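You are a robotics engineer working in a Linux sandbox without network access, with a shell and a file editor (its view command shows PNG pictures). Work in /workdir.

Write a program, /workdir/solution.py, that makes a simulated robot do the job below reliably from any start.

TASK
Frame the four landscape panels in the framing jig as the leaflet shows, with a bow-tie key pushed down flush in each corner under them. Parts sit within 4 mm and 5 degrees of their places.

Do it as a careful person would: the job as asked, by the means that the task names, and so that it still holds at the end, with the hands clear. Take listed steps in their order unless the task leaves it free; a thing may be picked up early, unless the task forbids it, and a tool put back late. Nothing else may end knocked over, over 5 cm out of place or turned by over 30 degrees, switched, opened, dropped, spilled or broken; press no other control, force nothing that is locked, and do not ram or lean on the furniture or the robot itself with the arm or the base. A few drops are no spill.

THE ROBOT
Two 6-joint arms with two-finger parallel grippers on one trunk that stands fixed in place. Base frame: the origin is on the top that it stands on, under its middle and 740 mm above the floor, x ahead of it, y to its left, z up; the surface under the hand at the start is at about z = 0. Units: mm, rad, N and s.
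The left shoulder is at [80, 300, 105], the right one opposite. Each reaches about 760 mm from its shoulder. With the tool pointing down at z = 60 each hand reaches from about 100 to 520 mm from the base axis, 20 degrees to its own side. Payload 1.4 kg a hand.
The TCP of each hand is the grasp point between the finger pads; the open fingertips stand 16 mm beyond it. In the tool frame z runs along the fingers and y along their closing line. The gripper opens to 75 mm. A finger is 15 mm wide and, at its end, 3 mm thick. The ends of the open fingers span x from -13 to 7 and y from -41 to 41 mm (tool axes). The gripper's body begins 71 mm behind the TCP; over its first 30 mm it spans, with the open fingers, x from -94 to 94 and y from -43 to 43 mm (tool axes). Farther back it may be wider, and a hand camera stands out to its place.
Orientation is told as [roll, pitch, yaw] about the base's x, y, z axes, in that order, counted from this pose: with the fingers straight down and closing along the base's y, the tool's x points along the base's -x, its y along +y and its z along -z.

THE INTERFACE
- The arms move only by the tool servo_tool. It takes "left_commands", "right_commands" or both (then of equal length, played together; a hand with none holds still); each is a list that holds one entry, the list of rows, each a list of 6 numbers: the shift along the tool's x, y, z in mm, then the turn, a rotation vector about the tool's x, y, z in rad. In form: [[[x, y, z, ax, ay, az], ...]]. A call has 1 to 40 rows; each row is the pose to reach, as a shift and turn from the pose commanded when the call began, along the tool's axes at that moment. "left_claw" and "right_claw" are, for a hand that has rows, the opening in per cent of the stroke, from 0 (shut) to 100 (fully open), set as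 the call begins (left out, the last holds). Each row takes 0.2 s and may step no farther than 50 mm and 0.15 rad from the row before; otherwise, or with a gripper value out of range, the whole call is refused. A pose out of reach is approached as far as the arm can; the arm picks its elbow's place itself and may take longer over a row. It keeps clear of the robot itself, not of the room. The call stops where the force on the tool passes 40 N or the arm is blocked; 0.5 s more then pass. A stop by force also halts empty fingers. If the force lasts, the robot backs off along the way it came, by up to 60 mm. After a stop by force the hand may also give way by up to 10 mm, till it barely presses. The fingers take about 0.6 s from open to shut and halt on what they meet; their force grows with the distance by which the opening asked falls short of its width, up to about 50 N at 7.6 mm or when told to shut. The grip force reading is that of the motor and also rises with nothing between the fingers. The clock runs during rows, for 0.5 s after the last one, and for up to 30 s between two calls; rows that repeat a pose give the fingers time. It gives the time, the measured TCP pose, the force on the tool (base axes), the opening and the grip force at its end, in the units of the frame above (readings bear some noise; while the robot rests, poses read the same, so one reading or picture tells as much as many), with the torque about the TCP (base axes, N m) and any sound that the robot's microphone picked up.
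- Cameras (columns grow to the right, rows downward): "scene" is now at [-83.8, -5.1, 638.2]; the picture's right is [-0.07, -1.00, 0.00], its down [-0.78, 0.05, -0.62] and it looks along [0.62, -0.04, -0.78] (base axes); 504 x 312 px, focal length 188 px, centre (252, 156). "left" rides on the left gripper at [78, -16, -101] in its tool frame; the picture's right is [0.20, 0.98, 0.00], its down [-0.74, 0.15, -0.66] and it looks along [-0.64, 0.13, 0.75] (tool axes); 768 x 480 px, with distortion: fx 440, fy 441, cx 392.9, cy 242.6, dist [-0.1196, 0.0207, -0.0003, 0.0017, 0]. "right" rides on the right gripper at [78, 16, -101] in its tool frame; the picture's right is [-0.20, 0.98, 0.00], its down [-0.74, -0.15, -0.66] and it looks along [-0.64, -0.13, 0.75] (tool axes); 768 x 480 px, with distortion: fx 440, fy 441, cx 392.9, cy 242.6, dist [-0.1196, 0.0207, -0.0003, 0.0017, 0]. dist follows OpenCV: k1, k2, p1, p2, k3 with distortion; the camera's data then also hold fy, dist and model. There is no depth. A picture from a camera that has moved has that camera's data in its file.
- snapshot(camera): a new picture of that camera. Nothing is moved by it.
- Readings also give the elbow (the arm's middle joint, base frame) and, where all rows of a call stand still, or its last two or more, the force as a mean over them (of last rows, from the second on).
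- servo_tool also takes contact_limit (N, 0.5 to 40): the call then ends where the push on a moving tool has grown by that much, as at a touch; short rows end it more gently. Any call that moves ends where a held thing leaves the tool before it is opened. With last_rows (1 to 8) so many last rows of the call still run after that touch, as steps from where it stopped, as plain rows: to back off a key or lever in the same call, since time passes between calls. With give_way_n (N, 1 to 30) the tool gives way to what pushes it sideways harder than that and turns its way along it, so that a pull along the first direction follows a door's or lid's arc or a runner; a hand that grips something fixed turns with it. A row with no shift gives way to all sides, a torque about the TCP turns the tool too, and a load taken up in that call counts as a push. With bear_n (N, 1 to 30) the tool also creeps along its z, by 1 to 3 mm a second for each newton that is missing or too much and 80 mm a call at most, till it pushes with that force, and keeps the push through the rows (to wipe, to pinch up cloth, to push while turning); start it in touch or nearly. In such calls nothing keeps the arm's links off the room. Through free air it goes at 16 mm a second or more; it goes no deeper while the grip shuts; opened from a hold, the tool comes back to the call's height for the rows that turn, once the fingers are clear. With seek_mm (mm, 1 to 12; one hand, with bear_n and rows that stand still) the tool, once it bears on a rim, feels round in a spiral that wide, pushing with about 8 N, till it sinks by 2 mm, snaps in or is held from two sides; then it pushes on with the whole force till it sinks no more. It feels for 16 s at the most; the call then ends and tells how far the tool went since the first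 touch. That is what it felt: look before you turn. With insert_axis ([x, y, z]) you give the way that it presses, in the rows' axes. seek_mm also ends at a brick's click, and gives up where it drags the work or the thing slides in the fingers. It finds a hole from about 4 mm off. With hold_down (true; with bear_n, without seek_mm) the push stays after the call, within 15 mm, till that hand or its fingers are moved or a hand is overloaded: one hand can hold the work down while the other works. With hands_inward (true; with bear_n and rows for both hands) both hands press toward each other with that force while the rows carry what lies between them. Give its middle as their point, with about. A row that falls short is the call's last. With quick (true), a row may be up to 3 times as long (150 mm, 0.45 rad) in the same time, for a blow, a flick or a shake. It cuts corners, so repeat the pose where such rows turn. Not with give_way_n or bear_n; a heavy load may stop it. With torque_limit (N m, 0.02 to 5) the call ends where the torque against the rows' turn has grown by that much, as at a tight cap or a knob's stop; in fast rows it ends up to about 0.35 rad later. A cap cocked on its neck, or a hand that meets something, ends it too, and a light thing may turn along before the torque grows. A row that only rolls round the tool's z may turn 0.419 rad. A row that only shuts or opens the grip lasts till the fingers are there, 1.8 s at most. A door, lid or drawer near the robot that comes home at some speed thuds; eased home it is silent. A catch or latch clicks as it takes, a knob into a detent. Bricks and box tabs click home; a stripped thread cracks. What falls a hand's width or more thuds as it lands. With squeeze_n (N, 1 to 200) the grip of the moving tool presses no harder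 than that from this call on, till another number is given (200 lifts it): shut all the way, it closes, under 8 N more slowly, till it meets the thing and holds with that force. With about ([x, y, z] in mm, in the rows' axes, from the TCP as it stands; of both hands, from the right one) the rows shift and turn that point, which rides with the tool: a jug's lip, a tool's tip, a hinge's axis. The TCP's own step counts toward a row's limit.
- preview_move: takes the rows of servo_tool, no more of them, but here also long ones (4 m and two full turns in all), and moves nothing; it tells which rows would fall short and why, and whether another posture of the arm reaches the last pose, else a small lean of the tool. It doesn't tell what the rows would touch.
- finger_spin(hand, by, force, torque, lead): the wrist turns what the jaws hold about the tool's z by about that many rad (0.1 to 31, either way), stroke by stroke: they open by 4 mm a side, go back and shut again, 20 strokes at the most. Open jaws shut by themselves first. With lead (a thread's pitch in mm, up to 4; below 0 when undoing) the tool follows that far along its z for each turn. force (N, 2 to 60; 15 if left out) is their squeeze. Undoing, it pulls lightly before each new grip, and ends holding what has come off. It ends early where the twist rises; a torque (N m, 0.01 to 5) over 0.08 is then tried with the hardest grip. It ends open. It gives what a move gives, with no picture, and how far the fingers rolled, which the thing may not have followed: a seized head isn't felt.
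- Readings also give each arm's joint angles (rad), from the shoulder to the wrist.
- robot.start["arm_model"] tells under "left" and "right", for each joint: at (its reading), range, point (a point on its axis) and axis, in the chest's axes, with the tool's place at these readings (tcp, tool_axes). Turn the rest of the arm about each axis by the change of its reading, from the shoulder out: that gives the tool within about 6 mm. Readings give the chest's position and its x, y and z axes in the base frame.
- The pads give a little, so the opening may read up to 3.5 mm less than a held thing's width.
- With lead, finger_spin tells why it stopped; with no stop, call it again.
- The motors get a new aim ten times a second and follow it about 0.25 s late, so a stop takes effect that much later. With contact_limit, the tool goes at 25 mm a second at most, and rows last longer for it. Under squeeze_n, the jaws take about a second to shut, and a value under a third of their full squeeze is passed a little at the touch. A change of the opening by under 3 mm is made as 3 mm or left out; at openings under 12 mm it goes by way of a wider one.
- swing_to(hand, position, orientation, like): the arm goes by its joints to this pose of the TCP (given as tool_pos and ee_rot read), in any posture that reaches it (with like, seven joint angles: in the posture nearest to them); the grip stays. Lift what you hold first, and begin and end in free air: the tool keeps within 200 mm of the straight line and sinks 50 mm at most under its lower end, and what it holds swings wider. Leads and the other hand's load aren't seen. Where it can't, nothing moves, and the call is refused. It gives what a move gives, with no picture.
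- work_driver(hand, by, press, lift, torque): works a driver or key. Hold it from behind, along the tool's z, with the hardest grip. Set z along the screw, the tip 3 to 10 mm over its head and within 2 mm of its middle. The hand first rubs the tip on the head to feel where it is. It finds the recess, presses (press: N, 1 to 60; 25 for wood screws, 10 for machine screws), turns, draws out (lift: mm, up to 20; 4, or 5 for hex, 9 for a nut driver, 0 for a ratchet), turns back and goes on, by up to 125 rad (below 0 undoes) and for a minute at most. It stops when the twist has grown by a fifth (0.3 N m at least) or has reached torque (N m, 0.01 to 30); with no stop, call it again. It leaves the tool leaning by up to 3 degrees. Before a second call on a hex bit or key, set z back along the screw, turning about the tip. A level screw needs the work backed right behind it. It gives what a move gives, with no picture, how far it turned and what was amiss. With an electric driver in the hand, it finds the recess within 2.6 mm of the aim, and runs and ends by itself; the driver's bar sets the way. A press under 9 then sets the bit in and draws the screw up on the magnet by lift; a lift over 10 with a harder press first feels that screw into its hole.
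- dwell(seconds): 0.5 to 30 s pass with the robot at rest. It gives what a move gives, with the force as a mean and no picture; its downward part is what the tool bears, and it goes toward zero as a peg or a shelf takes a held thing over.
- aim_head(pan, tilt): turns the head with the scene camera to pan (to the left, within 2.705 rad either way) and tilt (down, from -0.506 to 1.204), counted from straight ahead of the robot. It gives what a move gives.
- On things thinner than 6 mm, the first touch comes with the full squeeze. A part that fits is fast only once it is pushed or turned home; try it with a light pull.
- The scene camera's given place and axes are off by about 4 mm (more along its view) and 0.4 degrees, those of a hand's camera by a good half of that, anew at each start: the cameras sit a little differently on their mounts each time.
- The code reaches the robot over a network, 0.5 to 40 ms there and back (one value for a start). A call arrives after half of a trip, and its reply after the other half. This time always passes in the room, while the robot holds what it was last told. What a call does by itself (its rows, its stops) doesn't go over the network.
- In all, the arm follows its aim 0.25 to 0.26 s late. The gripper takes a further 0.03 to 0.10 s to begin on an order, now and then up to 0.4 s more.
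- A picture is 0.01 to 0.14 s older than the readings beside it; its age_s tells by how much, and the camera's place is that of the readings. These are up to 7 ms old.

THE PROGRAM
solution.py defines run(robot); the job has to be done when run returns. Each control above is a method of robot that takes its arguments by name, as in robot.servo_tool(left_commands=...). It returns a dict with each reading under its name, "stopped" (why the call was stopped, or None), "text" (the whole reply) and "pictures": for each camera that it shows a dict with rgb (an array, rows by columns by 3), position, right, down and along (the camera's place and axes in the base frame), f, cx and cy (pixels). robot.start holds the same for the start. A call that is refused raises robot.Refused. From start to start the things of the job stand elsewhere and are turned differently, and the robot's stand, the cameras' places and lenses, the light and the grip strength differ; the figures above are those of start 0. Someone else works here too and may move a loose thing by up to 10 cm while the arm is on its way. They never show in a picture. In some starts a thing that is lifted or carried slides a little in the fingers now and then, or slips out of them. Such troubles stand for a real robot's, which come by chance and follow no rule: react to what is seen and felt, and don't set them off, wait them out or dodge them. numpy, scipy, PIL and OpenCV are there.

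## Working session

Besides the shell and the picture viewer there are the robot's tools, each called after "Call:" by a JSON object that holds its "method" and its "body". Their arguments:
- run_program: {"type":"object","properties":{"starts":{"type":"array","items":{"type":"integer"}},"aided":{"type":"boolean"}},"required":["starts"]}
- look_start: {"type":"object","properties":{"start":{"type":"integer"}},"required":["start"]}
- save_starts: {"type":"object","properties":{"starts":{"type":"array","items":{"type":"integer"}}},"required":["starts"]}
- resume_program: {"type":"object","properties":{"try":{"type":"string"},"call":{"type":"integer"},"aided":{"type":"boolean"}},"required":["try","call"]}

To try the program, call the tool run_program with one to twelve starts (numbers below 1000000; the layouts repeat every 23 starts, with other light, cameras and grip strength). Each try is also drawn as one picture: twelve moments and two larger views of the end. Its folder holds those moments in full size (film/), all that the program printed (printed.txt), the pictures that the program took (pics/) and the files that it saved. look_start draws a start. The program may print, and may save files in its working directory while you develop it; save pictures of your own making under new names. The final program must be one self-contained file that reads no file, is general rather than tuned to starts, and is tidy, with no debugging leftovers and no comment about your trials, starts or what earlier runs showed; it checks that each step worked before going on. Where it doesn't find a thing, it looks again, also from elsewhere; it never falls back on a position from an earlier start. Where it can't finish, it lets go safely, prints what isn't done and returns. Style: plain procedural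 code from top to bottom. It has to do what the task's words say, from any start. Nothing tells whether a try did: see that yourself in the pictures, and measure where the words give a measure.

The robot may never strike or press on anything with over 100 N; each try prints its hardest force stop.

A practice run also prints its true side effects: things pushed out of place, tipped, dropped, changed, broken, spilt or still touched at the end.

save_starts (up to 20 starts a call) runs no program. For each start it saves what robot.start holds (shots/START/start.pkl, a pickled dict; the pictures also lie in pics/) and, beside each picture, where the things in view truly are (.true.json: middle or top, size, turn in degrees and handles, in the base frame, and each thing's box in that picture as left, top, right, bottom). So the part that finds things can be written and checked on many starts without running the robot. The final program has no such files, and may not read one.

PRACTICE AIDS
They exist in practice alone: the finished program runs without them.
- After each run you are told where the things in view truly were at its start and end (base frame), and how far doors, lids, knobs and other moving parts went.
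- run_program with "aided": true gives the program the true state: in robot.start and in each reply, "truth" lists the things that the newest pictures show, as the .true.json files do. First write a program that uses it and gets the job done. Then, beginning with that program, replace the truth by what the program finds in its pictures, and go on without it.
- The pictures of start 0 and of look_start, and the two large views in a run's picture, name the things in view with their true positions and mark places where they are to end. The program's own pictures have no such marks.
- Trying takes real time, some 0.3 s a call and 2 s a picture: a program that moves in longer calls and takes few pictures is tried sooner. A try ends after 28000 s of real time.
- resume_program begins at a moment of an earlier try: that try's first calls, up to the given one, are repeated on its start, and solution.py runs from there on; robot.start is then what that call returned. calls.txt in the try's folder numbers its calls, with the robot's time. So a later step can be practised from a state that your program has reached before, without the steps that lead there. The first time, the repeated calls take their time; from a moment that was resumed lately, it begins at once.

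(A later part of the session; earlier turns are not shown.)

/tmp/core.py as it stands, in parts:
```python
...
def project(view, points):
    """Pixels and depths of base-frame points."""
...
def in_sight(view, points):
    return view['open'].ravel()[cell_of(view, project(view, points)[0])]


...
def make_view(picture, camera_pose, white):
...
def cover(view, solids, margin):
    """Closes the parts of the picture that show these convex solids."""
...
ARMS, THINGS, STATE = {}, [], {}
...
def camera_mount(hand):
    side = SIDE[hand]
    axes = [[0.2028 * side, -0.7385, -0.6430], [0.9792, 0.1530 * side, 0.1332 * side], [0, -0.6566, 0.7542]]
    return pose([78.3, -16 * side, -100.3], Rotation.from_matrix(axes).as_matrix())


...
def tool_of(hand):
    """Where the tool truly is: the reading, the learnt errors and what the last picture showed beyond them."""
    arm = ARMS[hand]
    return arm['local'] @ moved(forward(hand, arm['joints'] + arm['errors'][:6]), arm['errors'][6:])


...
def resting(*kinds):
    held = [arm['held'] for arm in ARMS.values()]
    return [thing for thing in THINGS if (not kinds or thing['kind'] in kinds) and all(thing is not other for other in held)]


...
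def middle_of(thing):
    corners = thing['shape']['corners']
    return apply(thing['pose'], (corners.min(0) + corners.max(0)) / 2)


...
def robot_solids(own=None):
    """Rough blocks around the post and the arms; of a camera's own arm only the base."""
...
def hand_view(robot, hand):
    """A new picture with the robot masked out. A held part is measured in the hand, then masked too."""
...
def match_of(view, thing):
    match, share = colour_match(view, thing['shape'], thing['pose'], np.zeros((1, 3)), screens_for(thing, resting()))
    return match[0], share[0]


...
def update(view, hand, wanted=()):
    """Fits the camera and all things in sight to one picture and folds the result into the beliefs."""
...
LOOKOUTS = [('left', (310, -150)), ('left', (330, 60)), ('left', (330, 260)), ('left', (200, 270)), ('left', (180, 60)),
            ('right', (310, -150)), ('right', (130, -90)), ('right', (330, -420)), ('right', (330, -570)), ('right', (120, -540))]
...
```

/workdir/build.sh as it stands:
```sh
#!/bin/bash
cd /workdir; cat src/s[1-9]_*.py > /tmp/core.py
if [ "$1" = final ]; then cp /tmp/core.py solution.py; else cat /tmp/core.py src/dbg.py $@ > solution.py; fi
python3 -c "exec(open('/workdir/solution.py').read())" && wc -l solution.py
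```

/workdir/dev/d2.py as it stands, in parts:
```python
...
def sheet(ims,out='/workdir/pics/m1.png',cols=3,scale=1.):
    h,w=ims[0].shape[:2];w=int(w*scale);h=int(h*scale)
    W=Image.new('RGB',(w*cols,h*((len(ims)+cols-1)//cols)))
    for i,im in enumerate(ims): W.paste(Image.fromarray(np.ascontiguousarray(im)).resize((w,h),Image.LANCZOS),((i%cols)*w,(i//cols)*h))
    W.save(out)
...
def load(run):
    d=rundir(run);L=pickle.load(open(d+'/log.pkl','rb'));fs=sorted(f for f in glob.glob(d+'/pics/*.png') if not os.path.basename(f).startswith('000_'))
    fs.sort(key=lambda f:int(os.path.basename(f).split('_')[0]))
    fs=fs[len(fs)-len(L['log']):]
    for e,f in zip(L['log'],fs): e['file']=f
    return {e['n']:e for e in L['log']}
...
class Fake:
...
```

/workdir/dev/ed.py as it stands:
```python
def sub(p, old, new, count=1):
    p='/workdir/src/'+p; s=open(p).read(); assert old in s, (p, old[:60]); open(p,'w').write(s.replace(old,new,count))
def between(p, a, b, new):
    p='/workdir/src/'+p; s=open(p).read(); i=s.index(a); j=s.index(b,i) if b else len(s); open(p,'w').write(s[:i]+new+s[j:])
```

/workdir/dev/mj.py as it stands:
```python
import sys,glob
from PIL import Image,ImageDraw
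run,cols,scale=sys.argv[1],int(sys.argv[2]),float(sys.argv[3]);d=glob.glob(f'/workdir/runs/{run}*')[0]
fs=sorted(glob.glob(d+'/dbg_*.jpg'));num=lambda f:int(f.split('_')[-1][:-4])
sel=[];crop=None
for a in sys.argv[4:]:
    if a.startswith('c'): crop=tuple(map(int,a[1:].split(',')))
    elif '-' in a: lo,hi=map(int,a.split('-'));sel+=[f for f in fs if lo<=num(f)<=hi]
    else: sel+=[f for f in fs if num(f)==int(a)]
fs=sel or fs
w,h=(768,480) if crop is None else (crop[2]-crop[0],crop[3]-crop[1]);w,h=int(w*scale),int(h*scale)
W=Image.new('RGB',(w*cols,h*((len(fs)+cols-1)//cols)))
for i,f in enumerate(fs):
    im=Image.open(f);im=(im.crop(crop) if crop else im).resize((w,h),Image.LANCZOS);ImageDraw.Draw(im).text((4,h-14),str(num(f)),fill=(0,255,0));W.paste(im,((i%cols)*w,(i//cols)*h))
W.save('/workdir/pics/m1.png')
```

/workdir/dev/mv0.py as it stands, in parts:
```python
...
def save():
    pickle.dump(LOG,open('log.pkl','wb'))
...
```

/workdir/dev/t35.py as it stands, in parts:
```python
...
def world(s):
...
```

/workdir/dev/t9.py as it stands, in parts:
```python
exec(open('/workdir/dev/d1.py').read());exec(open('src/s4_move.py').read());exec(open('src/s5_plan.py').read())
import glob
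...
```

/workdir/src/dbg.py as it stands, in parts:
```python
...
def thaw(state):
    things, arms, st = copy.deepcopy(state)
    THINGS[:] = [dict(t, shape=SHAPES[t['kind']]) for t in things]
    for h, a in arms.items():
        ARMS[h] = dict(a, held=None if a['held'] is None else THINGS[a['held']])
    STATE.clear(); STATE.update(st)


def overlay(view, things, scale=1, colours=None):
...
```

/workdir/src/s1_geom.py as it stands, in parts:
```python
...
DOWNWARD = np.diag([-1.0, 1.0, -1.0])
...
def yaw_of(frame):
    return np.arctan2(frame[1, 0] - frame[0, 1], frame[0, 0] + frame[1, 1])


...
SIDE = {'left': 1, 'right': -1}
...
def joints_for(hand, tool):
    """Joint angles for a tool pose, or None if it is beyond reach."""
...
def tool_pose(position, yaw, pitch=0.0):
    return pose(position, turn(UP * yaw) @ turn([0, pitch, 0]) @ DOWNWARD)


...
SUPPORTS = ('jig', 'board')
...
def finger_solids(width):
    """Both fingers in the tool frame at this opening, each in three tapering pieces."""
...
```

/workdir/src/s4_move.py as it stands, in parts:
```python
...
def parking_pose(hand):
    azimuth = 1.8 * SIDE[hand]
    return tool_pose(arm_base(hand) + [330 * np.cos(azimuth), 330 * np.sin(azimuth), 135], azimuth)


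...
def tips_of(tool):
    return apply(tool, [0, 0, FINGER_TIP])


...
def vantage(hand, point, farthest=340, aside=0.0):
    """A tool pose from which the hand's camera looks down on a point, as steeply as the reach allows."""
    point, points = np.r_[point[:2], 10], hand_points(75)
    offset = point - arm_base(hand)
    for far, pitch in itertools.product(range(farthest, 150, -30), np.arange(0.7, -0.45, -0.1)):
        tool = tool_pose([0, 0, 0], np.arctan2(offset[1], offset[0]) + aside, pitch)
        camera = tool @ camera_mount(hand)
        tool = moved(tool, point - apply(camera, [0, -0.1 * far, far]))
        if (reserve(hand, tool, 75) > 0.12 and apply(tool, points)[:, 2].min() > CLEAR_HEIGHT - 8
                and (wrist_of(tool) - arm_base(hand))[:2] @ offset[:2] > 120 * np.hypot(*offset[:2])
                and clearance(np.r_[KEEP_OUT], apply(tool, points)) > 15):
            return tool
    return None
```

View /workdir/pics/m1.png

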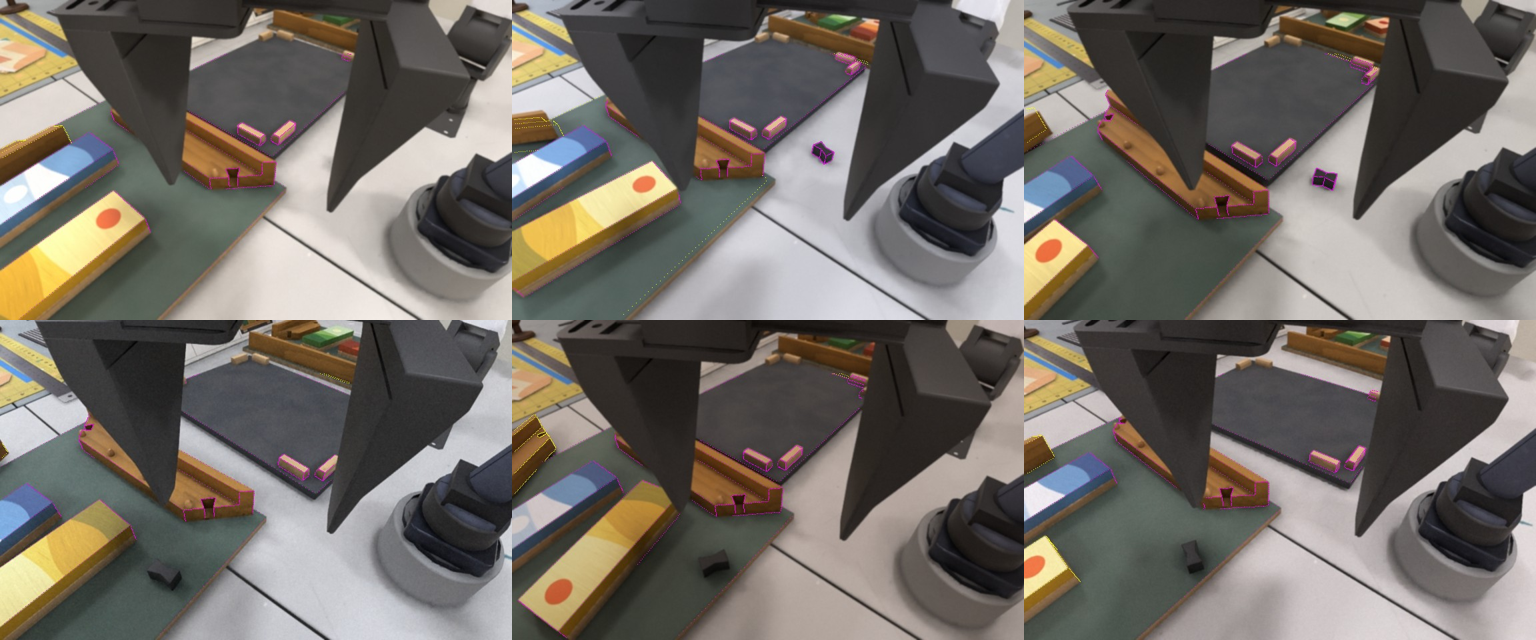

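```bash
cd /workdir; python3 - <<'EOF'
exec(open('/workdir/dev/ed.py').read())
sub('s4_move.py', '''    for far, pitch in itertools.product(range(farthest, 150, -30), np.arange(0.7, -0.45, -0.1)):
        tool = tool_pose([0, 0, 0], np.arctan2(offset[1], offset[0]) + aside, pitch)''', '''    turns = (aside, aside + 0.5, aside - 0.5, aside + 1, aside - 1)
    for yaw, far, pitch in itertools.product(turns, range(farthest, 150, -30), np.arange(0.7, -0.45, -0.1)):
        tool = tool_pose([0, 0, 0], np.arctan2(offset[1], offset[0]) + yaw, pitch)''')
EOF
./build.sh; cat > dev/t44.py <<'EOF'
exec(open('/workdir/dev/t35.py').read().split("if __name__")[0])
world(3)
for h in SIDE: ARMS[h]['joints']=joints_for(h,parking_pose(h))
pic=pickle.load(open('/workdir/shots/3/start.pkl','rb'))['pictures']['left']
def mask(hand,spot,aside=0,far=340):
    tool=vantage(hand,spot,far,aside)
    if tool is None: return None,None
    view=make_view(pic,camera_mount(hand),np.ones(3)*200);view['open'][400:]=False;cover(view,finger_solids(75),3)
    view['pose']=tool@camera_mount(hand);cover(view,robot_solids(hand),3)
    ok=np.all([in_sight(view,G+d) for d in ([10,10,0],[-10,10,0],[10,-10,8],[-10,-10,8])],0)
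    ray=G-view['pose'][:3,3];d=np.linalg.norm(ray,axis=1)
    return ok&(d<400)&(project(view,G)[1]>30),tool
xs,ys=np.arange(520,30,-20),np.arange(440,-720,-15);G=np.array([(x,y,12.) for x in xs for y in ys])
def show(L,aside=0):
    C=np.zeros(len(G),int)
    for hand,spot,*a in L:
        m,tool=mask(hand,spot,aside+sum(a))
        if m is None: print('none',hand,spot);continue
        C+=m
    for x,row in zip(xs,C.reshape(len(xs),-1)): print('%3d'%x,''.join('.' if c==0 else str(min(c,9)) for c in row))
    print('    '+''.join('|' if y in (305,5,-295,-595) else ' ' for y in ys))
if __name__=='__main__':
    show(LOOKOUTS)
    for hand,spot in (('left',(200,270)),('left',(170,300)),('left',(150,330)),('right',(170,290))):
      for a in (0,0.6,-0.6,1.2):
        m,t=mask(hand,spot,a)
        if m is not None: print(hand,spot,a,tips_of(t).round(),(t@camera_mount(hand))[:3,3].round(),'yaw %.1f z %.2f'%(yaw_of(t[:3,:3]@DOWNWARD),t[2,2]),'%.2f'%m[(G[:,0]>120)&(G[:,0]<220)&(G[:,1]>240)&(G[:,1]<370)].mean())
EOF
python3 dev/t44.py
```

```text
2085 solution.py
520 ..............................................................................
500 .......................................................11111..................
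480 ..........................111.........................11111111................
460 ..........................111111111..................111111111................
440 .......111111222221.......111111111.........11111....111111111.....1..........
420 .......112222222222.....11111111111......11111111...1122221111....111.........
400 ........12222222221....112221111111.....1121111122...12222221....111111.......
380 11......12222223331...111322221111....222331111122111122222221..11111111......
360 111.....11222233332122213333222211.22223344411122211122332222133211111111.....
340 1111....11222233322222322333322222223333344421122212122233223333222111111.....
320 11111...113333333222243222233322222233333334422222222222222333322222111111....
300 1111111122333433322244322222332111222333333334222222222222333322222111111.....
280 11111122222244333234443222233221111223333333332222222222122332222211111.......
260 111111122222332333344332223323121111323333333221122222221222322232221.........
240 111111122222332222444332333333323222322333222222111222221222233322222.........
220 1111111122222332233344443344444444333323222222221111211112222232222221121111..
200 1111111..111112112222223223444444443332322222221......1112222232222333221111..
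180 1111.....111111122222111134444444444433333332221........12222223333333222111..
160 1111111.11111111121111111234444444434443222222111........1222222333333222111..
140 111111111111111...1111111223344433332332222221111........1122222233333222111..
120 111................1111112221223322221221111.............1111222233322222111..
100 .1..................1111121111111211111211................11112211222222211...
 80 .....................11111......1111111111................11111111122222211...
 60 ......................1111..........11111.................111111111111111.....
 40 .......................1............11111..................111111.............
             |                   |                   |                   |        
left (200, 270) 0 [178. 253.  86.] [144. 226. 219.] yaw 0.3 z -0.96 0.75
left (200, 270) 0.6 [180. 251.  86.] [148. 221. 219.] yaw 0.4 z -0.96 0.72
left (200, 270) -0.6 [169. 254.  83.] [120. 228. 212.] yaw 0.2 z -0.98 0.81
left (200, 270) 1.2 [181. 217. 106.] [158. 153. 228.] yaw 1.0 z -1.00 0.69
left (170, 300) 1.2 [187. 249.  70.] [214. 162. 177.] yaw 1.7 z -1.00 0.97
right (170, 290) 0 [125. 161. 114.] [ 89.  57. 201.] yaw 1.4 z -0.96 1.00
right (170, 290) 0.6 [217. 125. 116.] [249.  11. 191.] yaw 2.0 z -0.92 0.81
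right (170, 290) -0.6 [112. 166. 114.] [ 67.  66. 201.] yaw 1.3 z -0.96 1.00
right (170, 290) 1.2 [233. 130. 116.] [277.  21. 191.] yaw 2.1 z -0.92 0.72
```

```bash
cd /workdir; python3 - <<'EOF'
exec(open('/workdir/dev/ed.py').read())
between('s6_find.py', 'LOOKOUTS =', '\n\n\ndef missing', '''LOOKOUTS = [('left', (310, -150)), ('left', (330, 60)), ('left', (330, 260)), ('left', (200, 270)), ('left', (180, 60)),
            ('right', (310, -150)), ('right', (170, 290)), ('right', (130, -90)), ('right', (200, -290)), ('right', (330, -420)),
            ('right', (330, -570)), ('right', (120, -540))]''')
EOF
./build.sh; cat > dev/t45.py <<'EOF'
exec(open('/workdir/dev/d2.py').read())
# trace one update: RUN:n ...
inner=fit_edges
def fit_edges(view,things,*a,**k):
    r=inner(view,things,*a,**k)
    if TR: print('   fit',' '.join('%s(%.0f,%.0f,%.0f) a%.2f w%.2f m%.2f/%.2f'%(t['kind'][:2],*t['pose'][:3,3],t['agreement'],t['weakest'],*match_of(view,t)) for t in things))
    return r
ims=[]
for a in sys.argv[1:]:
    run,n=a.split(':');e=load(run)[int(n)];thaw(e['state']);hand=e['camera'];TR=0
    view=hand_view(Fake(e),hand);TR=1;print(a,' '.join('%s(%.0f,%.0f)%.2f/%.2f'%(t['kind'][:2],*t['pose'][:2,3],*match_of(view,t)) for t in resting() if match_of(view,t)[1]>0))
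    loose=[t for t in resting() if t['kind'] not in SUPPORTS and not t['placed']]
    update(view,hand,[min(loose,key=lambda t:np.linalg.norm(middle_of(t)-tips_of(tool_of(hand))))]);TR=0
    print('   truth',[(u['name'][:5],u['centre'],u['yaw'],u['tilt']) for u in e['truth'] if np.linalg.norm(np.array(u['centre'])-tips_of(tool_of(hand)))<130])
    im=overlay(view,resting());im[~view['open']]//=2;ims.append(im[::-1,::-1])
sheet(ims,cols=2,scale=.8)
EOF
python3 dev/t45.py 028_start13:386 028_start6:555 028_start9:92 028_start9:401 2>&1 | tail -20; grep -B3 'cannot be seen' runs/028_start{6,9}/dbg.txt | cut -c1-120
```

```text
2086 solution.py
028_start13:386 ji(318,-100)0.37/0.12 gr(326,-469)0.05/0.04 bl(355,262)0.64/0.57 lo(244,-100)0.55/0.20 sh(318,19)0.59/0.23 bo(319,232)0.46/0.52 ke(111,2)0.54/1.00
   fit lo(244,-100,15) a0.91 w0.67 m0.60/0.21 sh(318,19,14) a0.89 w0.67 m0.66/0.26 bo(319,231,-0) a0.83 w0.80 m0.45/0.54 ke(110,3,1) a0.62 w0.52 m0.66/1.00
   fit lo(244,-100,15) a0.91 w0.67 m0.60/0.21 sh(318,19,14) a0.89 w0.67 m0.66/0.25 bo(319,232,-0) a0.83 w0.80 m0.45/0.54
   truth []
Traceback (most recent call last):
  File "/workdir/dev/t45.py", line 10, in <module>
    run,n=a.split(':');e=load(run)[int(n)];thaw(e['state']);hand=e['camera'];TR=0
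                         ~~~~~~~~~^^^^^^^^
KeyError: 555
runs/028_start6/dbg.txt- 974.2 PLAN blue [344. 215.] right final [ 315. -241.] pitch 34 cost 2.1 open 68
runs/028_start6/dbg.txt- 980.0 look 544 r loc[1.3 0.5 4.7 0.8 -0.4 -0.1] bl0.89 bo0.95
runs/028_start6/dbg.txt- 983.9 look 547 r loc[-0.3 -0.2 -1.1 -0.3 0.3 0.0] bo0.77
runs/028_start6/dbg.txt: 983.9 PRINT the blue part cannot be seen from close by
--
runs/028_start9/dbg.txt- 168.6 look 88 l loc[0.8 0.2 1.1 0.1 -0.4 -0.1] bl0.85 sh0.79
runs/028_start9/dbg.txt- 174.9 look 92 l loc[1.0 -0.0 0.2 -0.2 -0.4 0.1] sh0.55 bo0.91
runs/028_start9/dbg.txt- 180.2 look 95 l loc[0.6 0.1 0.4 -0.0 -0.3 0.1] bo0.91
runs/028_start9/dbg.txt: 180.2 PRINT the short part cannot be seen from close by
--
runs/028_start9/dbg.txt- 709.7 look 401 r loc[-1.7 -0.9 -2.6 -0.4 0.1 0.1] ke0.77
runs/028_start9/dbg.txt- 716.2 look 405 r loc[-0.1 -1.3 -3.8 -0.5 -0.0 -0.1] ye0.88 bo0.86 ke0.85
runs/028_start9/dbg.txt- 719.0 look 407 r loc[0.5 -1.5 -3.2 -0.5 -0.1 -0.1] ye0.92 bo0.83
runs/028_start9/dbg.txt: 719.0 PRINT the key part cannot be seen from close by
```

```bash
cd /workdir; python3 dev/t45.py 028_start13:386 028_start6:547 028_start9:95 028_start9:407 2>&1 | tail -20
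```

```text
028_start13:386 ji(318,-100)0.37/0.12 gr(326,-469)0.05/0.04 bl(355,262)0.64/0.57 lo(244,-100)0.55/0.20 sh(318,19)0.59/0.23 bo(319,232)0.46/0.52 ke(111,2)0.54/1.00
   fit lo(244,-100,15) a0.91 w0.67 m0.60/0.21 sh(318,19,14) a0.89 w0.67 m0.66/0.26 bo(319,231,-0) a0.83 w0.80 m0.45/0.54 ke(110,3,1) a0.62 w0.52 m0.66/1.00
   fit lo(244,-100,15) a0.91 w0.67 m0.60/0.21 sh(318,19,14) a0.89 w0.67 m0.66/0.25 bo(319,232,-0) a0.83 w0.80 m0.45/0.54
   truth []
028_start6:547 bl(342,213)0.21/1.00 bo(306,182)0.20/0.36
   fit bl(342,215,8) a0.31 w0.19 m0.50/1.00 bo(306,183,-0) a0.01 w0.08 m0.22/0.36
   fit bl(342,218,8) a0.57 w0.51 m0.72/1.00 bo(310,194,-0) a0.73 w0.73 m0.52/0.38
   fit bo(311,195,-0) a0.77 w0.76 m0.50/0.39
   truth [('blue ', [350.0, 210.0, 21.0], 3.0, 0), ('mould', [315.0, 180.0, 5.0], -90.0, 0)]
028_start9:95 bl(361,210)0.60/0.08 sh(496,208)0.74/0.70 bo(325,180)0.47/0.14
   fit sh(495,207,7) a0.55 w0.56 m0.74/0.69 bo(325,180,-0) a0.91 w0.95 m0.46/0.14
   fit bo(325,180,-0) a0.91 w0.95 m0.47/0.14
   truth [('short', [491.0, 215.0, 24.0], -135.0, 7)]
028_start9:407 ye(261,197)0.17/0.14 bo(325,180)0.44/0.15 ke(177,311)0.71/1.00
   fit ye(260,197,10) a0.92 w0.94 m0.17/0.15 bo(324,180,1) a0.86 w0.91 m0.44/0.15 ke(176,309,11) a0.71 w0.53 m0.71/1.00
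   fit ye(260,197,10) a0.92 w0.94 m0.17/0.15 bo(324,180,1) a0.83 w0.86 m0.44/0.15
   truth [('bow-t', [165.0, 306.0, 16.0], -179.0, 0)]
```

View /workdir/pics/m1.png

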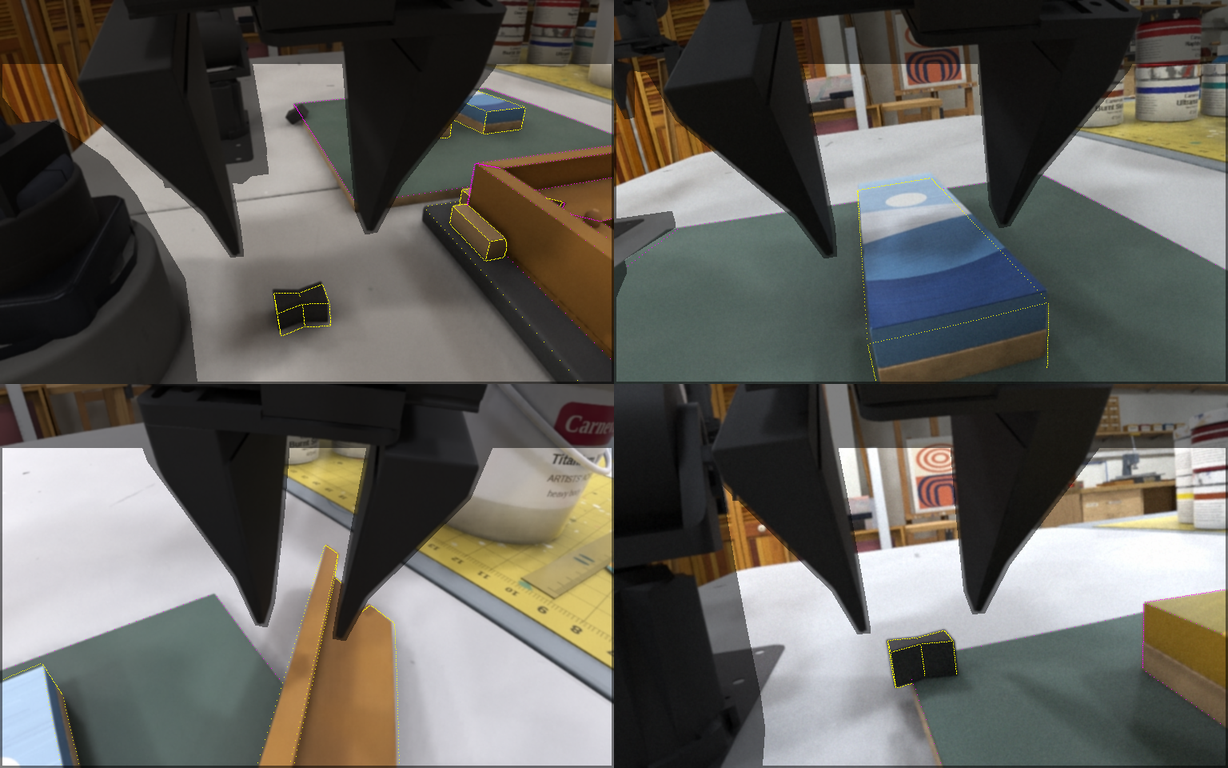

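```bash
cd /workdir; python3 dev/mj.py 028_start0 4 0.42 91-96 149-170; cp pics/m1.png pics/m2.png; python3 dev/mj.py 028_start12 4 0.42 142-152 195-205; python3 - <<'EOF'
from PIL import Image
a,b=Image.open('/workdir/pics/m2.png'),Image.open('/workdir/pics/m1.png')
W=Image.new('RGB',(a.size[0],a.size[1]+b.size[1]));W.paste(a,(0,0));W.paste(b,(0,a.size[1]));W.save('/workdir/pics/m1.png');print(W.size)
EOF
python3 - <<'EOF'
exec(open('/workdir/dev/d2.py').read())
for r,ns in (('028_start0',(149,170)),('028_start12',(142,145,148,151,198))):
    L=load(r)
    for n in ns:
        if n in L: print(r,n,[(u['centre'],u['yaw'],u['tilt']) for u in L[n]['truth'] if u['name'].startswith('short') and u['centre'][1]>100])
EOF
```

```text
(1288, 1206)
028_start0 149 [([408.0, 193.0, 33.0], -87.0, 90)]
028_start0 170 [([408.0, 193.0, 33.0], -87.0, 90)]
028_start12 142 [([546.0, 309.0, 18.0], 100.0, 0)]
028_start12 148 [([546.0, 309.0, 18.0], 100.0, 0)]
028_start12 198 []
```

View /workdir/pics/m1.png

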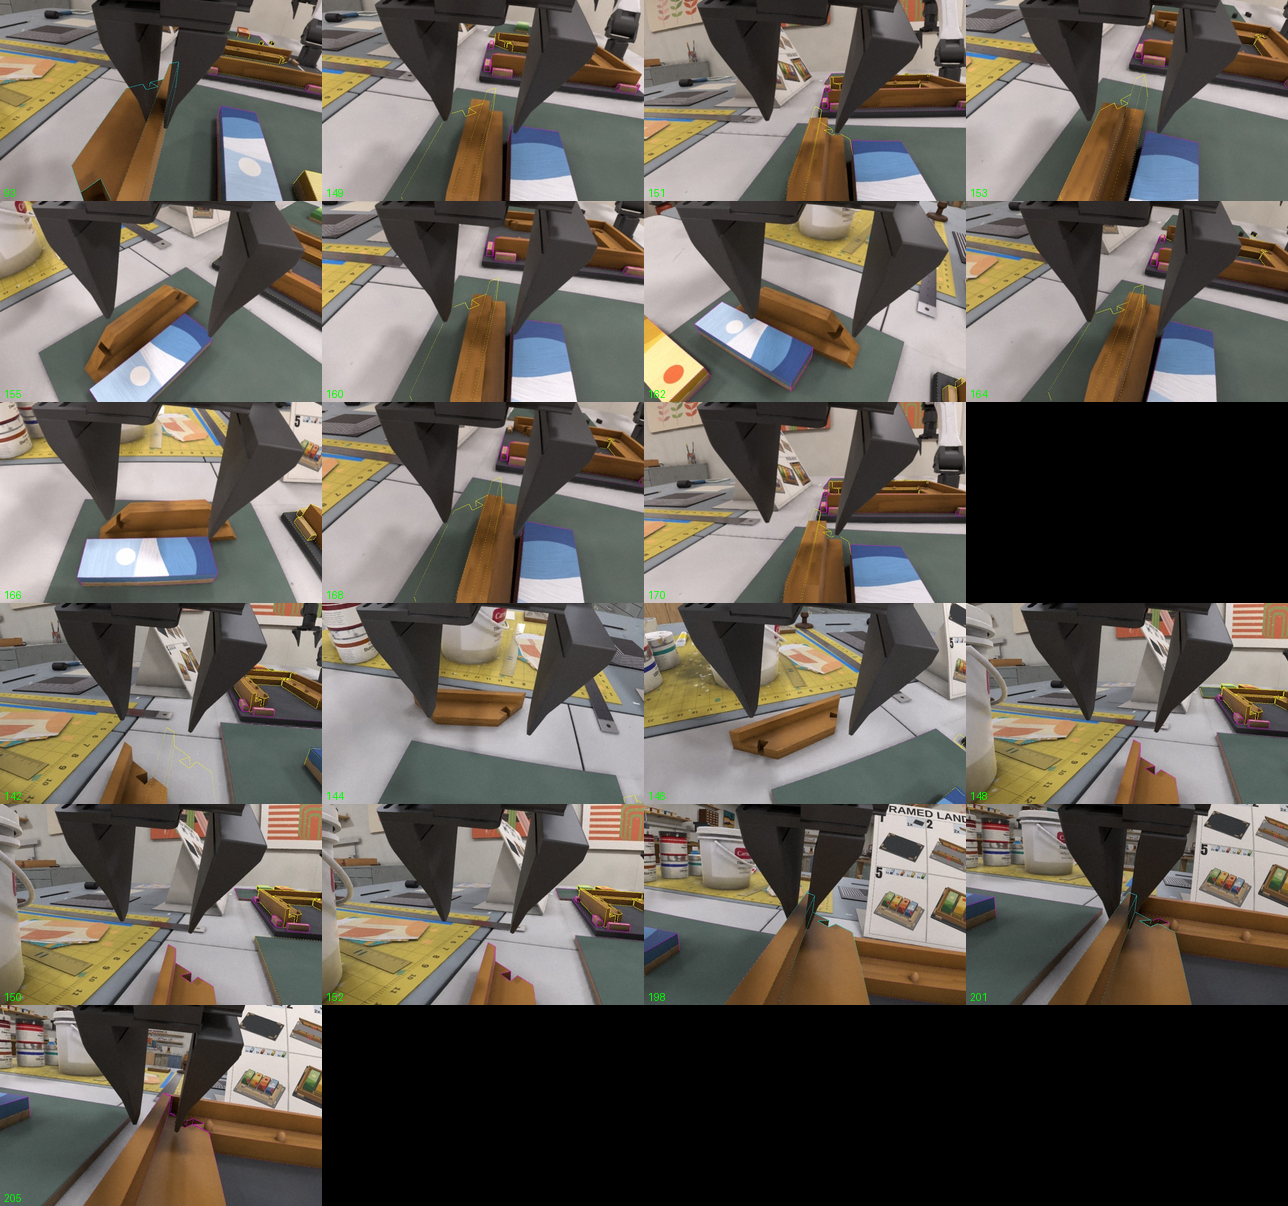

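```bash
cd /workdir && wc -l src/*.py && cat src/s1_geom.py
```

```text
   191 src/dbg.py
   302 src/s1_geom.py
   247 src/s2_vis.py
   271 src/s3_world.py
   294 src/s4_move.py
   198 src/s5_plan.py
   181 src/s6_find.py
   135 src/s7_hands.py
   267 src/s8_task.py
  2086 total
"""Frame four landscape panels: rails into the jig, bow-tie keys into the corners, panels onto the pegs.

Parts are found by fitting their known shapes to the pictures. The same fits calibrate the arms and
steer every pick and placement. Units are mm and rad; a pose is a 4 x 4 matrix in the base frame.
"""
import itertools

import numpy as np
from PIL import Image, ImageDraw
from scipy import ndimage
from scipy.spatial import ConvexHull
from scipy.spatial.transform import Rotation

# ---------------------------------------------------------------- poses

UP = np.array([0.0, 0.0, 1.0])
DOWNWARD = np.diag([-1.0, 1.0, -1.0])


def unit(vector):
    return np.asarray(vector) / (np.linalg.norm(vector) + 1e-30)


def turn(vector):
    angle = np.linalg.norm(vector)
    x, y, z = unit(vector)
    cross = np.array([[0, -z, y], [z, 0, -x], [-y, x, 0]])
    return np.eye(3) + np.sin(angle) * cross + (1 - np.cos(angle)) * cross @ cross


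def turn_of(matrix):
    return Rotation.from_matrix(matrix[:3, :3]).as_rotvec()


def pose(position=(0, 0, 0), rotation=np.eye(3)):
    result = np.eye(4)
    result[:3, :3], result[:3, 3] = rotation, position
    return result


def level(x, y, z, yaw=0.0):
    return pose([x, y, z], turn(UP * yaw))


def inverse(frame):
    return pose(-frame[:3, :3].T @ frame[:3, 3], frame[:3, :3].T)


def apply(frame, points):
    return np.asarray(points) @ frame[:3, :3].T + frame[:3, 3]


def yaw_of(frame):
    return np.arctan2(frame[1, 0] - frame[0, 1], frame[0, 0] + frame[1, 1])


def tilt_of(frame):
    return np.arccos(np.clip(frame[2, 2], -1, 1))


def wrap(angle):
    return (angle + np.pi) % (2 * np.pi) - np.pi


def moved(frame, shift=(0, 0, 0), twist=(0, 0, 0), about=None):
    """The frame turned about a point (its own origin if none is given) and shifted, in base axes."""
    about = frame[:3, 3] if about is None else about
    rotation = turn(twist)
    return pose(about + shift - rotation @ about, rotation) @ frame


def change(start, end):
    """The shift and twist that take one frame to another."""
    return np.r_[end[:3, 3] - start[:3, 3], turn_of(end[:3, :3] @ start[:3, :3].T)]


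def distance(a, b):
    return np.linalg.norm(a[:3, 3] - b[:3, 3])


# ---------------------------------------------------------------- arm kinematics

SIDE = {'left': 1, 'right': -1}
JOINT_LOW = np.array([-2.583, -1.536, 0.035, -1.536, 0.035, -2.059])
JOINT_HIGH = np.array([3.019, 2.059, 3.054, 1.536, 3.107, 2.059])


def arm_base(hand):
    return np.array([60.0, 300 * SIDE[hand], 0])


def chain(hand, joints):
    """The tool pose, and a point and the direction of every joint axis."""
    side = SIDE[hand]
    points = arm_base(hand) + [[0, 0, 0], [20, 0, 105], [20, 0, 369], [-40, 0, 614], [-40, 0, 688], [-40, 0, 688]]
    axes = np.array([[0, 0, -side], [0, 1, 0], [0, 1, 0], [0, 1, 0], [-side, 0, 0], [0, 1, 0.0]])
    frame = np.eye(4)
    for i, angle in enumerate(joints):
        rotation = turn(axes[i] * angle)
        step = pose(points[i] - rotation @ points[i], rotation)
        points[i], axes[i] = apply(frame, points[i]), frame[:3, :3] @ axes[i]
        frame = frame @ step
    return frame @ pose([64, 133.7 * side, 688], [[1, 0, 0], [0, 0, -side], [0, side, 0]]), points, axes


def forward(hand, joints):
    return chain(hand, joints)[0]


def wrist_of(tool):
    return apply(tool, [-44, 0, -166.3])


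def joints_for(hand, tool):
    """Joint angles for a tool pose, or None if it is beyond reach."""
    side, x_axis, z_axis = SIDE[hand], tool[:3, 0], tool[:3, 2]
    wrist = wrist_of(tool) - arm_base(hand)
    azimuth = np.arctan2(wrist[1], wrist[0])
    outward = np.array([np.cos(azimuth), np.sin(azimuth), 0])
    swing = np.arccos(np.clip(-side * (z_axis[1] * outward[0] - z_axis[0] * outward[1]), -1, 1))
    slope = np.arctan2(z_axis @ outward, z_axis[2]) % (2 * np.pi)
    out, high = np.hypot(*wrist[:2]) - 20 - 74 * np.sin(slope), wrist[2] - 105 - 74 * np.cos(slope)
    upper, lower = 264, np.hypot(60, 245)
    cosine = (out ** 2 + high ** 2 - upper ** 2 - lower ** 2) / (2 * upper * lower)
    if abs(cosine) > 1:
        return None
    bend = np.arccos(cosine)
    shoulder = np.arctan2(out, high) - np.arctan2(lower * np.sin(bend), upper + lower * cosine)
    elbow = bend + np.arctan2(60, 245)
    hinge = np.cos(slope) * outward - np.sin(slope) * UP
    roll = -side * np.arctan2(-hinge @ tool[:3, 1], hinge @ x_axis)
    return np.array([-side * azimuth, shoulder, elbow, slope - shoulder - elbow, swing, roll])


def tool_pose(position, yaw, pitch=0.0):
    return pose(position, turn(UP * yaw) @ turn([0, pitch, 0]) @ DOWNWARD)


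# ---------------------------------------------------------------- shapes

PLATE_TOP, BOARD_TOP, LEDGE_TOP, RAIL_TOP, PANEL_TOP, KEY_TOP = 13.6, 9.0, 18.0, 36.0, 24.0, 15.0
RAIL_HALF = {'long': 143.0, 'short': 98.0}
WALL, NOTCH_AT = 9.8, 43.6
FINGER_TIP = 15.0
PANEL_ORDER = ('green', 'yellow', 'orange', 'blue')
PANEL_PITCH = 63.2
SUPPORTS = ('jig', 'board')
PATCHES = {  # place along the panel, half width and colour of each patch of its picture
    'green': [(-64, 22, (50, 105, 52)), (-26, 22, (95, 155, 68)), (14, 22, (180, 212, 150)), (66, 22, (180, 210, 152))],
    'yellow': [(-68, 22, (150, 130, 40)), (-30, 22, (210, 168, 40)), (52, 7, (215, 115, 55)), (24, 22, (235, 224, 145))],
    'orange': [(-62, 22, (135, 50, 35)), (-10, 22, (212, 122, 50)), (42, 7, (165, 48, 45)), (67, 22, (228, 180, 135))],
    'blue': [(-68, 22, (58, 86, 148)), (-40, 22, (103, 153, 208)), (0, 12, (226, 232, 240)), (66, 22, (168, 196, 224))],
}
RAIL_COLOUR, BLOCK_COLOUR = (138, 93, 45), (195, 160, 118)
PLATE_COLOUR, BOARD_COLOUR, KEY_COLOUR = (68, 70, 74), (72, 96, 84), (22, 22, 22)


def ring_of(points):
    return list(zip(points, np.roll(points, -1, axis=0)))


def lifted(outline, z):
    return np.c_[np.array(outline, float), np.full(len(outline), z)]


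def prism(outline, low, high):
    return np.r_[lifted(outline, low), lifted(outline, high)]


def prism_edges(corners):
    low, high = np.split(corners, 2)
    return ring_of(low) + ring_of(high) + list(zip(low, high))


def box(x, y, low, high):
    return prism([(x, y), (-x, y), (-x, -y), (x, -y)], low, high)


def planes_of(solids):
    """Face equations of convex solids, padded to one array."""
    faces = [np.unique(ConvexHull(solid).equations.round(5), axis=0) for solid in solids]
    most = max(map(len, faces))
    return np.array([face[np.arange(most) % len(face)] for face in faces])


def placed_planes(shape, frame):
    return shape['planes'] @ inverse(frame)


def gap_to(planes, points):
    """Roughly the distance of each point from the nearest solid; negative inside."""
    return (planes[..., :3] @ points.T + planes[..., 3:]).max(1).min(0)


def hidden(planes, eye, points, slack=0.25):
    """Which points are hidden from the eye by one of the solids."""
    at_eye = (planes[..., :3] @ eye + planes[..., 3] + slack)[..., None]
    at_point = planes[..., :3] @ points.T + planes[..., 3:] + slack
    share = at_eye / np.where(at_eye == at_point, 1e-9, at_eye - at_point)
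    enter = np.where(at_eye > 0, np.where(at_point > 0, 2, share), 0).max(1)
    leave = np.where((at_eye <= 0) & (at_point > 0), share, 1).min(1)
    return (enter < leave).any(0)


def scatter(corners, count, margin=0.0):
    low, high = corners.min(0) - margin, corners.max(0) + margin
    return low + (high - low) * (np.arange(1, count + 1)[:, None] * [0.8191725, 0.6710436, 0.5497005] % 1)


def make_shape(solids, edges, paint, margin):
    """Solids and edges, points of known colour, and points just outside that should not have it."""
    planes, corners = planes_of(solids), np.vstack(solids)
    inside = np.vstack([points for points, _ in paint])
    tint = np.concatenate([np.full(len(points), i) for i, (points, _) in enumerate(paint)])
    around = scatter(corners, 20000, margin)
    gap = gap_to(planes, around)
    around = around[(gap > margin / 5) & (gap < margin) & (around[:, 2] > 0) & (around[:, 2] < corners[:, 2].max())][:300]
    nearest = np.linalg.norm(around[:, None] - inside, axis=2).argmin(1)
    return dict(solids=solids, planes=planes, corners=corners, edges=np.array(edges, float), inside=inside, around=around,
                colours=[colour for _, colour in paint], inside_tint=tint, around_tint=tint[nearest])


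def filling(solids, count):
    points = scatter(np.vstack(solids), 20000)
    return points[gap_to(planes_of(solids), points) < -0.3][:count]


def rim(x, y, z, count):
    points = scatter(box(x - 2, y - 2, z, z), 10 * count)
    return points[(abs(points[:, 0]) > x - 14) | (abs(points[:, 1]) > y - 14)][:count]


def jig_shape():
    profile = [(0, PLATE_TOP), (11.5, PLATE_TOP), (11.5, 26), (2.4, 26), (0, 20)]
    blocks = []
    for sx, sy in itertools.product((1, -1), repeat=2):
        blocks.append(np.array([(sx * x, sy * (99.3 + out), z) for x in (103.4, 139.5) for out, z in profile]))
        blocks.append(np.array([(sx * (144.3 + out), sy * y, z) for y in (58.4, 94.5) for out, z in profile]))
    plate = box(162, 117, 0, PLATE_TOP)
    edges = ring_of(plate[4:]) + [edge for block in blocks for edge in prism_edges(block)]
    dark = rim(162, 117, PLATE_TOP, 300)
    dark = dark[gap_to(planes_of(blocks), dark) > 5][:120]
    wood = np.vstack([filling([block], 14) for block in blocks])
    return make_shape([plate] + blocks, edges, [(dark, PLATE_COLOUR), (wood, BLOCK_COLOUR)], 10)


def board_shape():
    slab = box(145, 155, 0, BOARD_TOP)
    return make_shape([slab], ring_of(slab[4:]), [(rim(145, 155, BOARD_TOP, 200), BOARD_COLOUR)], 12)


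def rail_shape(half):
    """A mitred rail along x: the wall at y = -24, the ledge inward of it, half a bow-tie notch at each end."""
    def notch(end):
        steps = [(-4.5, 0), (-7.47, 12.25), (7.47, 12.25), (4.5, 0)]
        return [(end * (half - (NOTCH_AT + along + deep) / 2 ** 0.5), -24 + (NOTCH_AT + along - deep) / 2 ** 0.5)
                for along, deep in steps]
    inner, right, left = WALL - 24, notch(1), notch(-1)
    wall = [(half, -24), (half - WALL, inner), (WALL - half, inner), (-half, -24)]
    foot = [(half, -24), (half - 48, 24), (48 - half, 24), (-half, -24)]
    ledge = [wall[1]] + right + foot[1:3] + left[::-1] + [wall[2]]
    edges = ring_of(lifted(wall, RAIL_TOP)) + ring_of(lifted(ledge, LEDGE_TOP)) + ring_of(lifted(foot, 0))
    for outline, low, high in [(wall[::3], 0, RAIL_TOP), (wall[1:3], LEDGE_TOP, RAIL_TOP),
                               (foot[1:3], 0, LEDGE_TOP), (right + left, 3, LEDGE_TOP)]:
        edges += list(zip(lifted(outline, low), lifted(outline, high)))
    parts = [[(right[1][0], inner), right[1], right[2], (right[2][0], 24), (left[2][0], 24), left[2], left[1], (left[1][0], inner)]]
    for cut, near, far in ((right, wall[1], foot[1]), (left, wall[2], foot[2])):
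        parts += [[near, cut[0], cut[1], (cut[1][0], inner)], [cut[2], cut[3], far, (cut[2][0], 24)]]
    solids = [prism(wall, 0, RAIL_TOP), prism(foot, 0, 3)] + [prism(part, 0, LEDGE_TOP) for part in parts]
    return make_shape(solids, edges, [(filling(solids, 200), RAIL_COLOUR)], 8)


def key_shape():
    """The bow-tie key as it shows in pictures, where its rounded edges make it a little smaller than it is."""
    outline, low, high = [(11.88, 6.8), (0, 3.8), (-11.88, 6.8), (-11.88, -6.8), (0, -3.8), (11.88, -6.8)], 0.25, KEY_TOP - 0.25
    solids = [prism(outline[1:5], low, high), prism(outline[4:] + outline[:2], low, high)]
    return make_shape(solids, prism_edges(prism(outline, low, high)), [(filling(solids, 150), KEY_COLOUR)], 5)


def panel_shape(patches):
    """A panel along y, with its sun toward +y."""
    slab = box(25, 76, 0, PANEL_TOP)
    paint = [(scatter(box(half, 7, PANEL_TOP, PANEL_TOP), 2 * half + 6) + [0, y, 0], colour) for y, half, colour in patches]
    return make_shape([slab], prism_edges(slab), paint, 8)


def finger_solids(width):
    """Both fingers in the tool frame at this opening, each in three tapering pieces."""
    sections = [(14, 6.1, -5.8, -0.15, 2.85), (-12.7, 6.2, -29.4, 0.7, 7.6), (-55, 6.4, -65.5, 3.4, 25.2), (-80, 6.4, -94, 3.4, 26)]
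    solids = []
    for side in (1, -1):
        cuts = np.array([[(front, inner, z), (front, outer, z), (back, inner + 3, z), (back, inner, z)]
                         for z, front, back, inner, outer in sections])
        cuts[..., 1] = side * (cuts[..., 1] + width / 2)
        solids += [cuts[i:i + 2].reshape(-1, 3) for i in range(3)]
    return solids


SHAPES = dict(jig=jig_shape(), board=board_shape(), key=key_shape(),
              **{kind: rail_shape(half) for kind, half in RAIL_HALF.items()},
              **{kind: panel_shape(patches) for kind, patches in PATCHES.items()})
```

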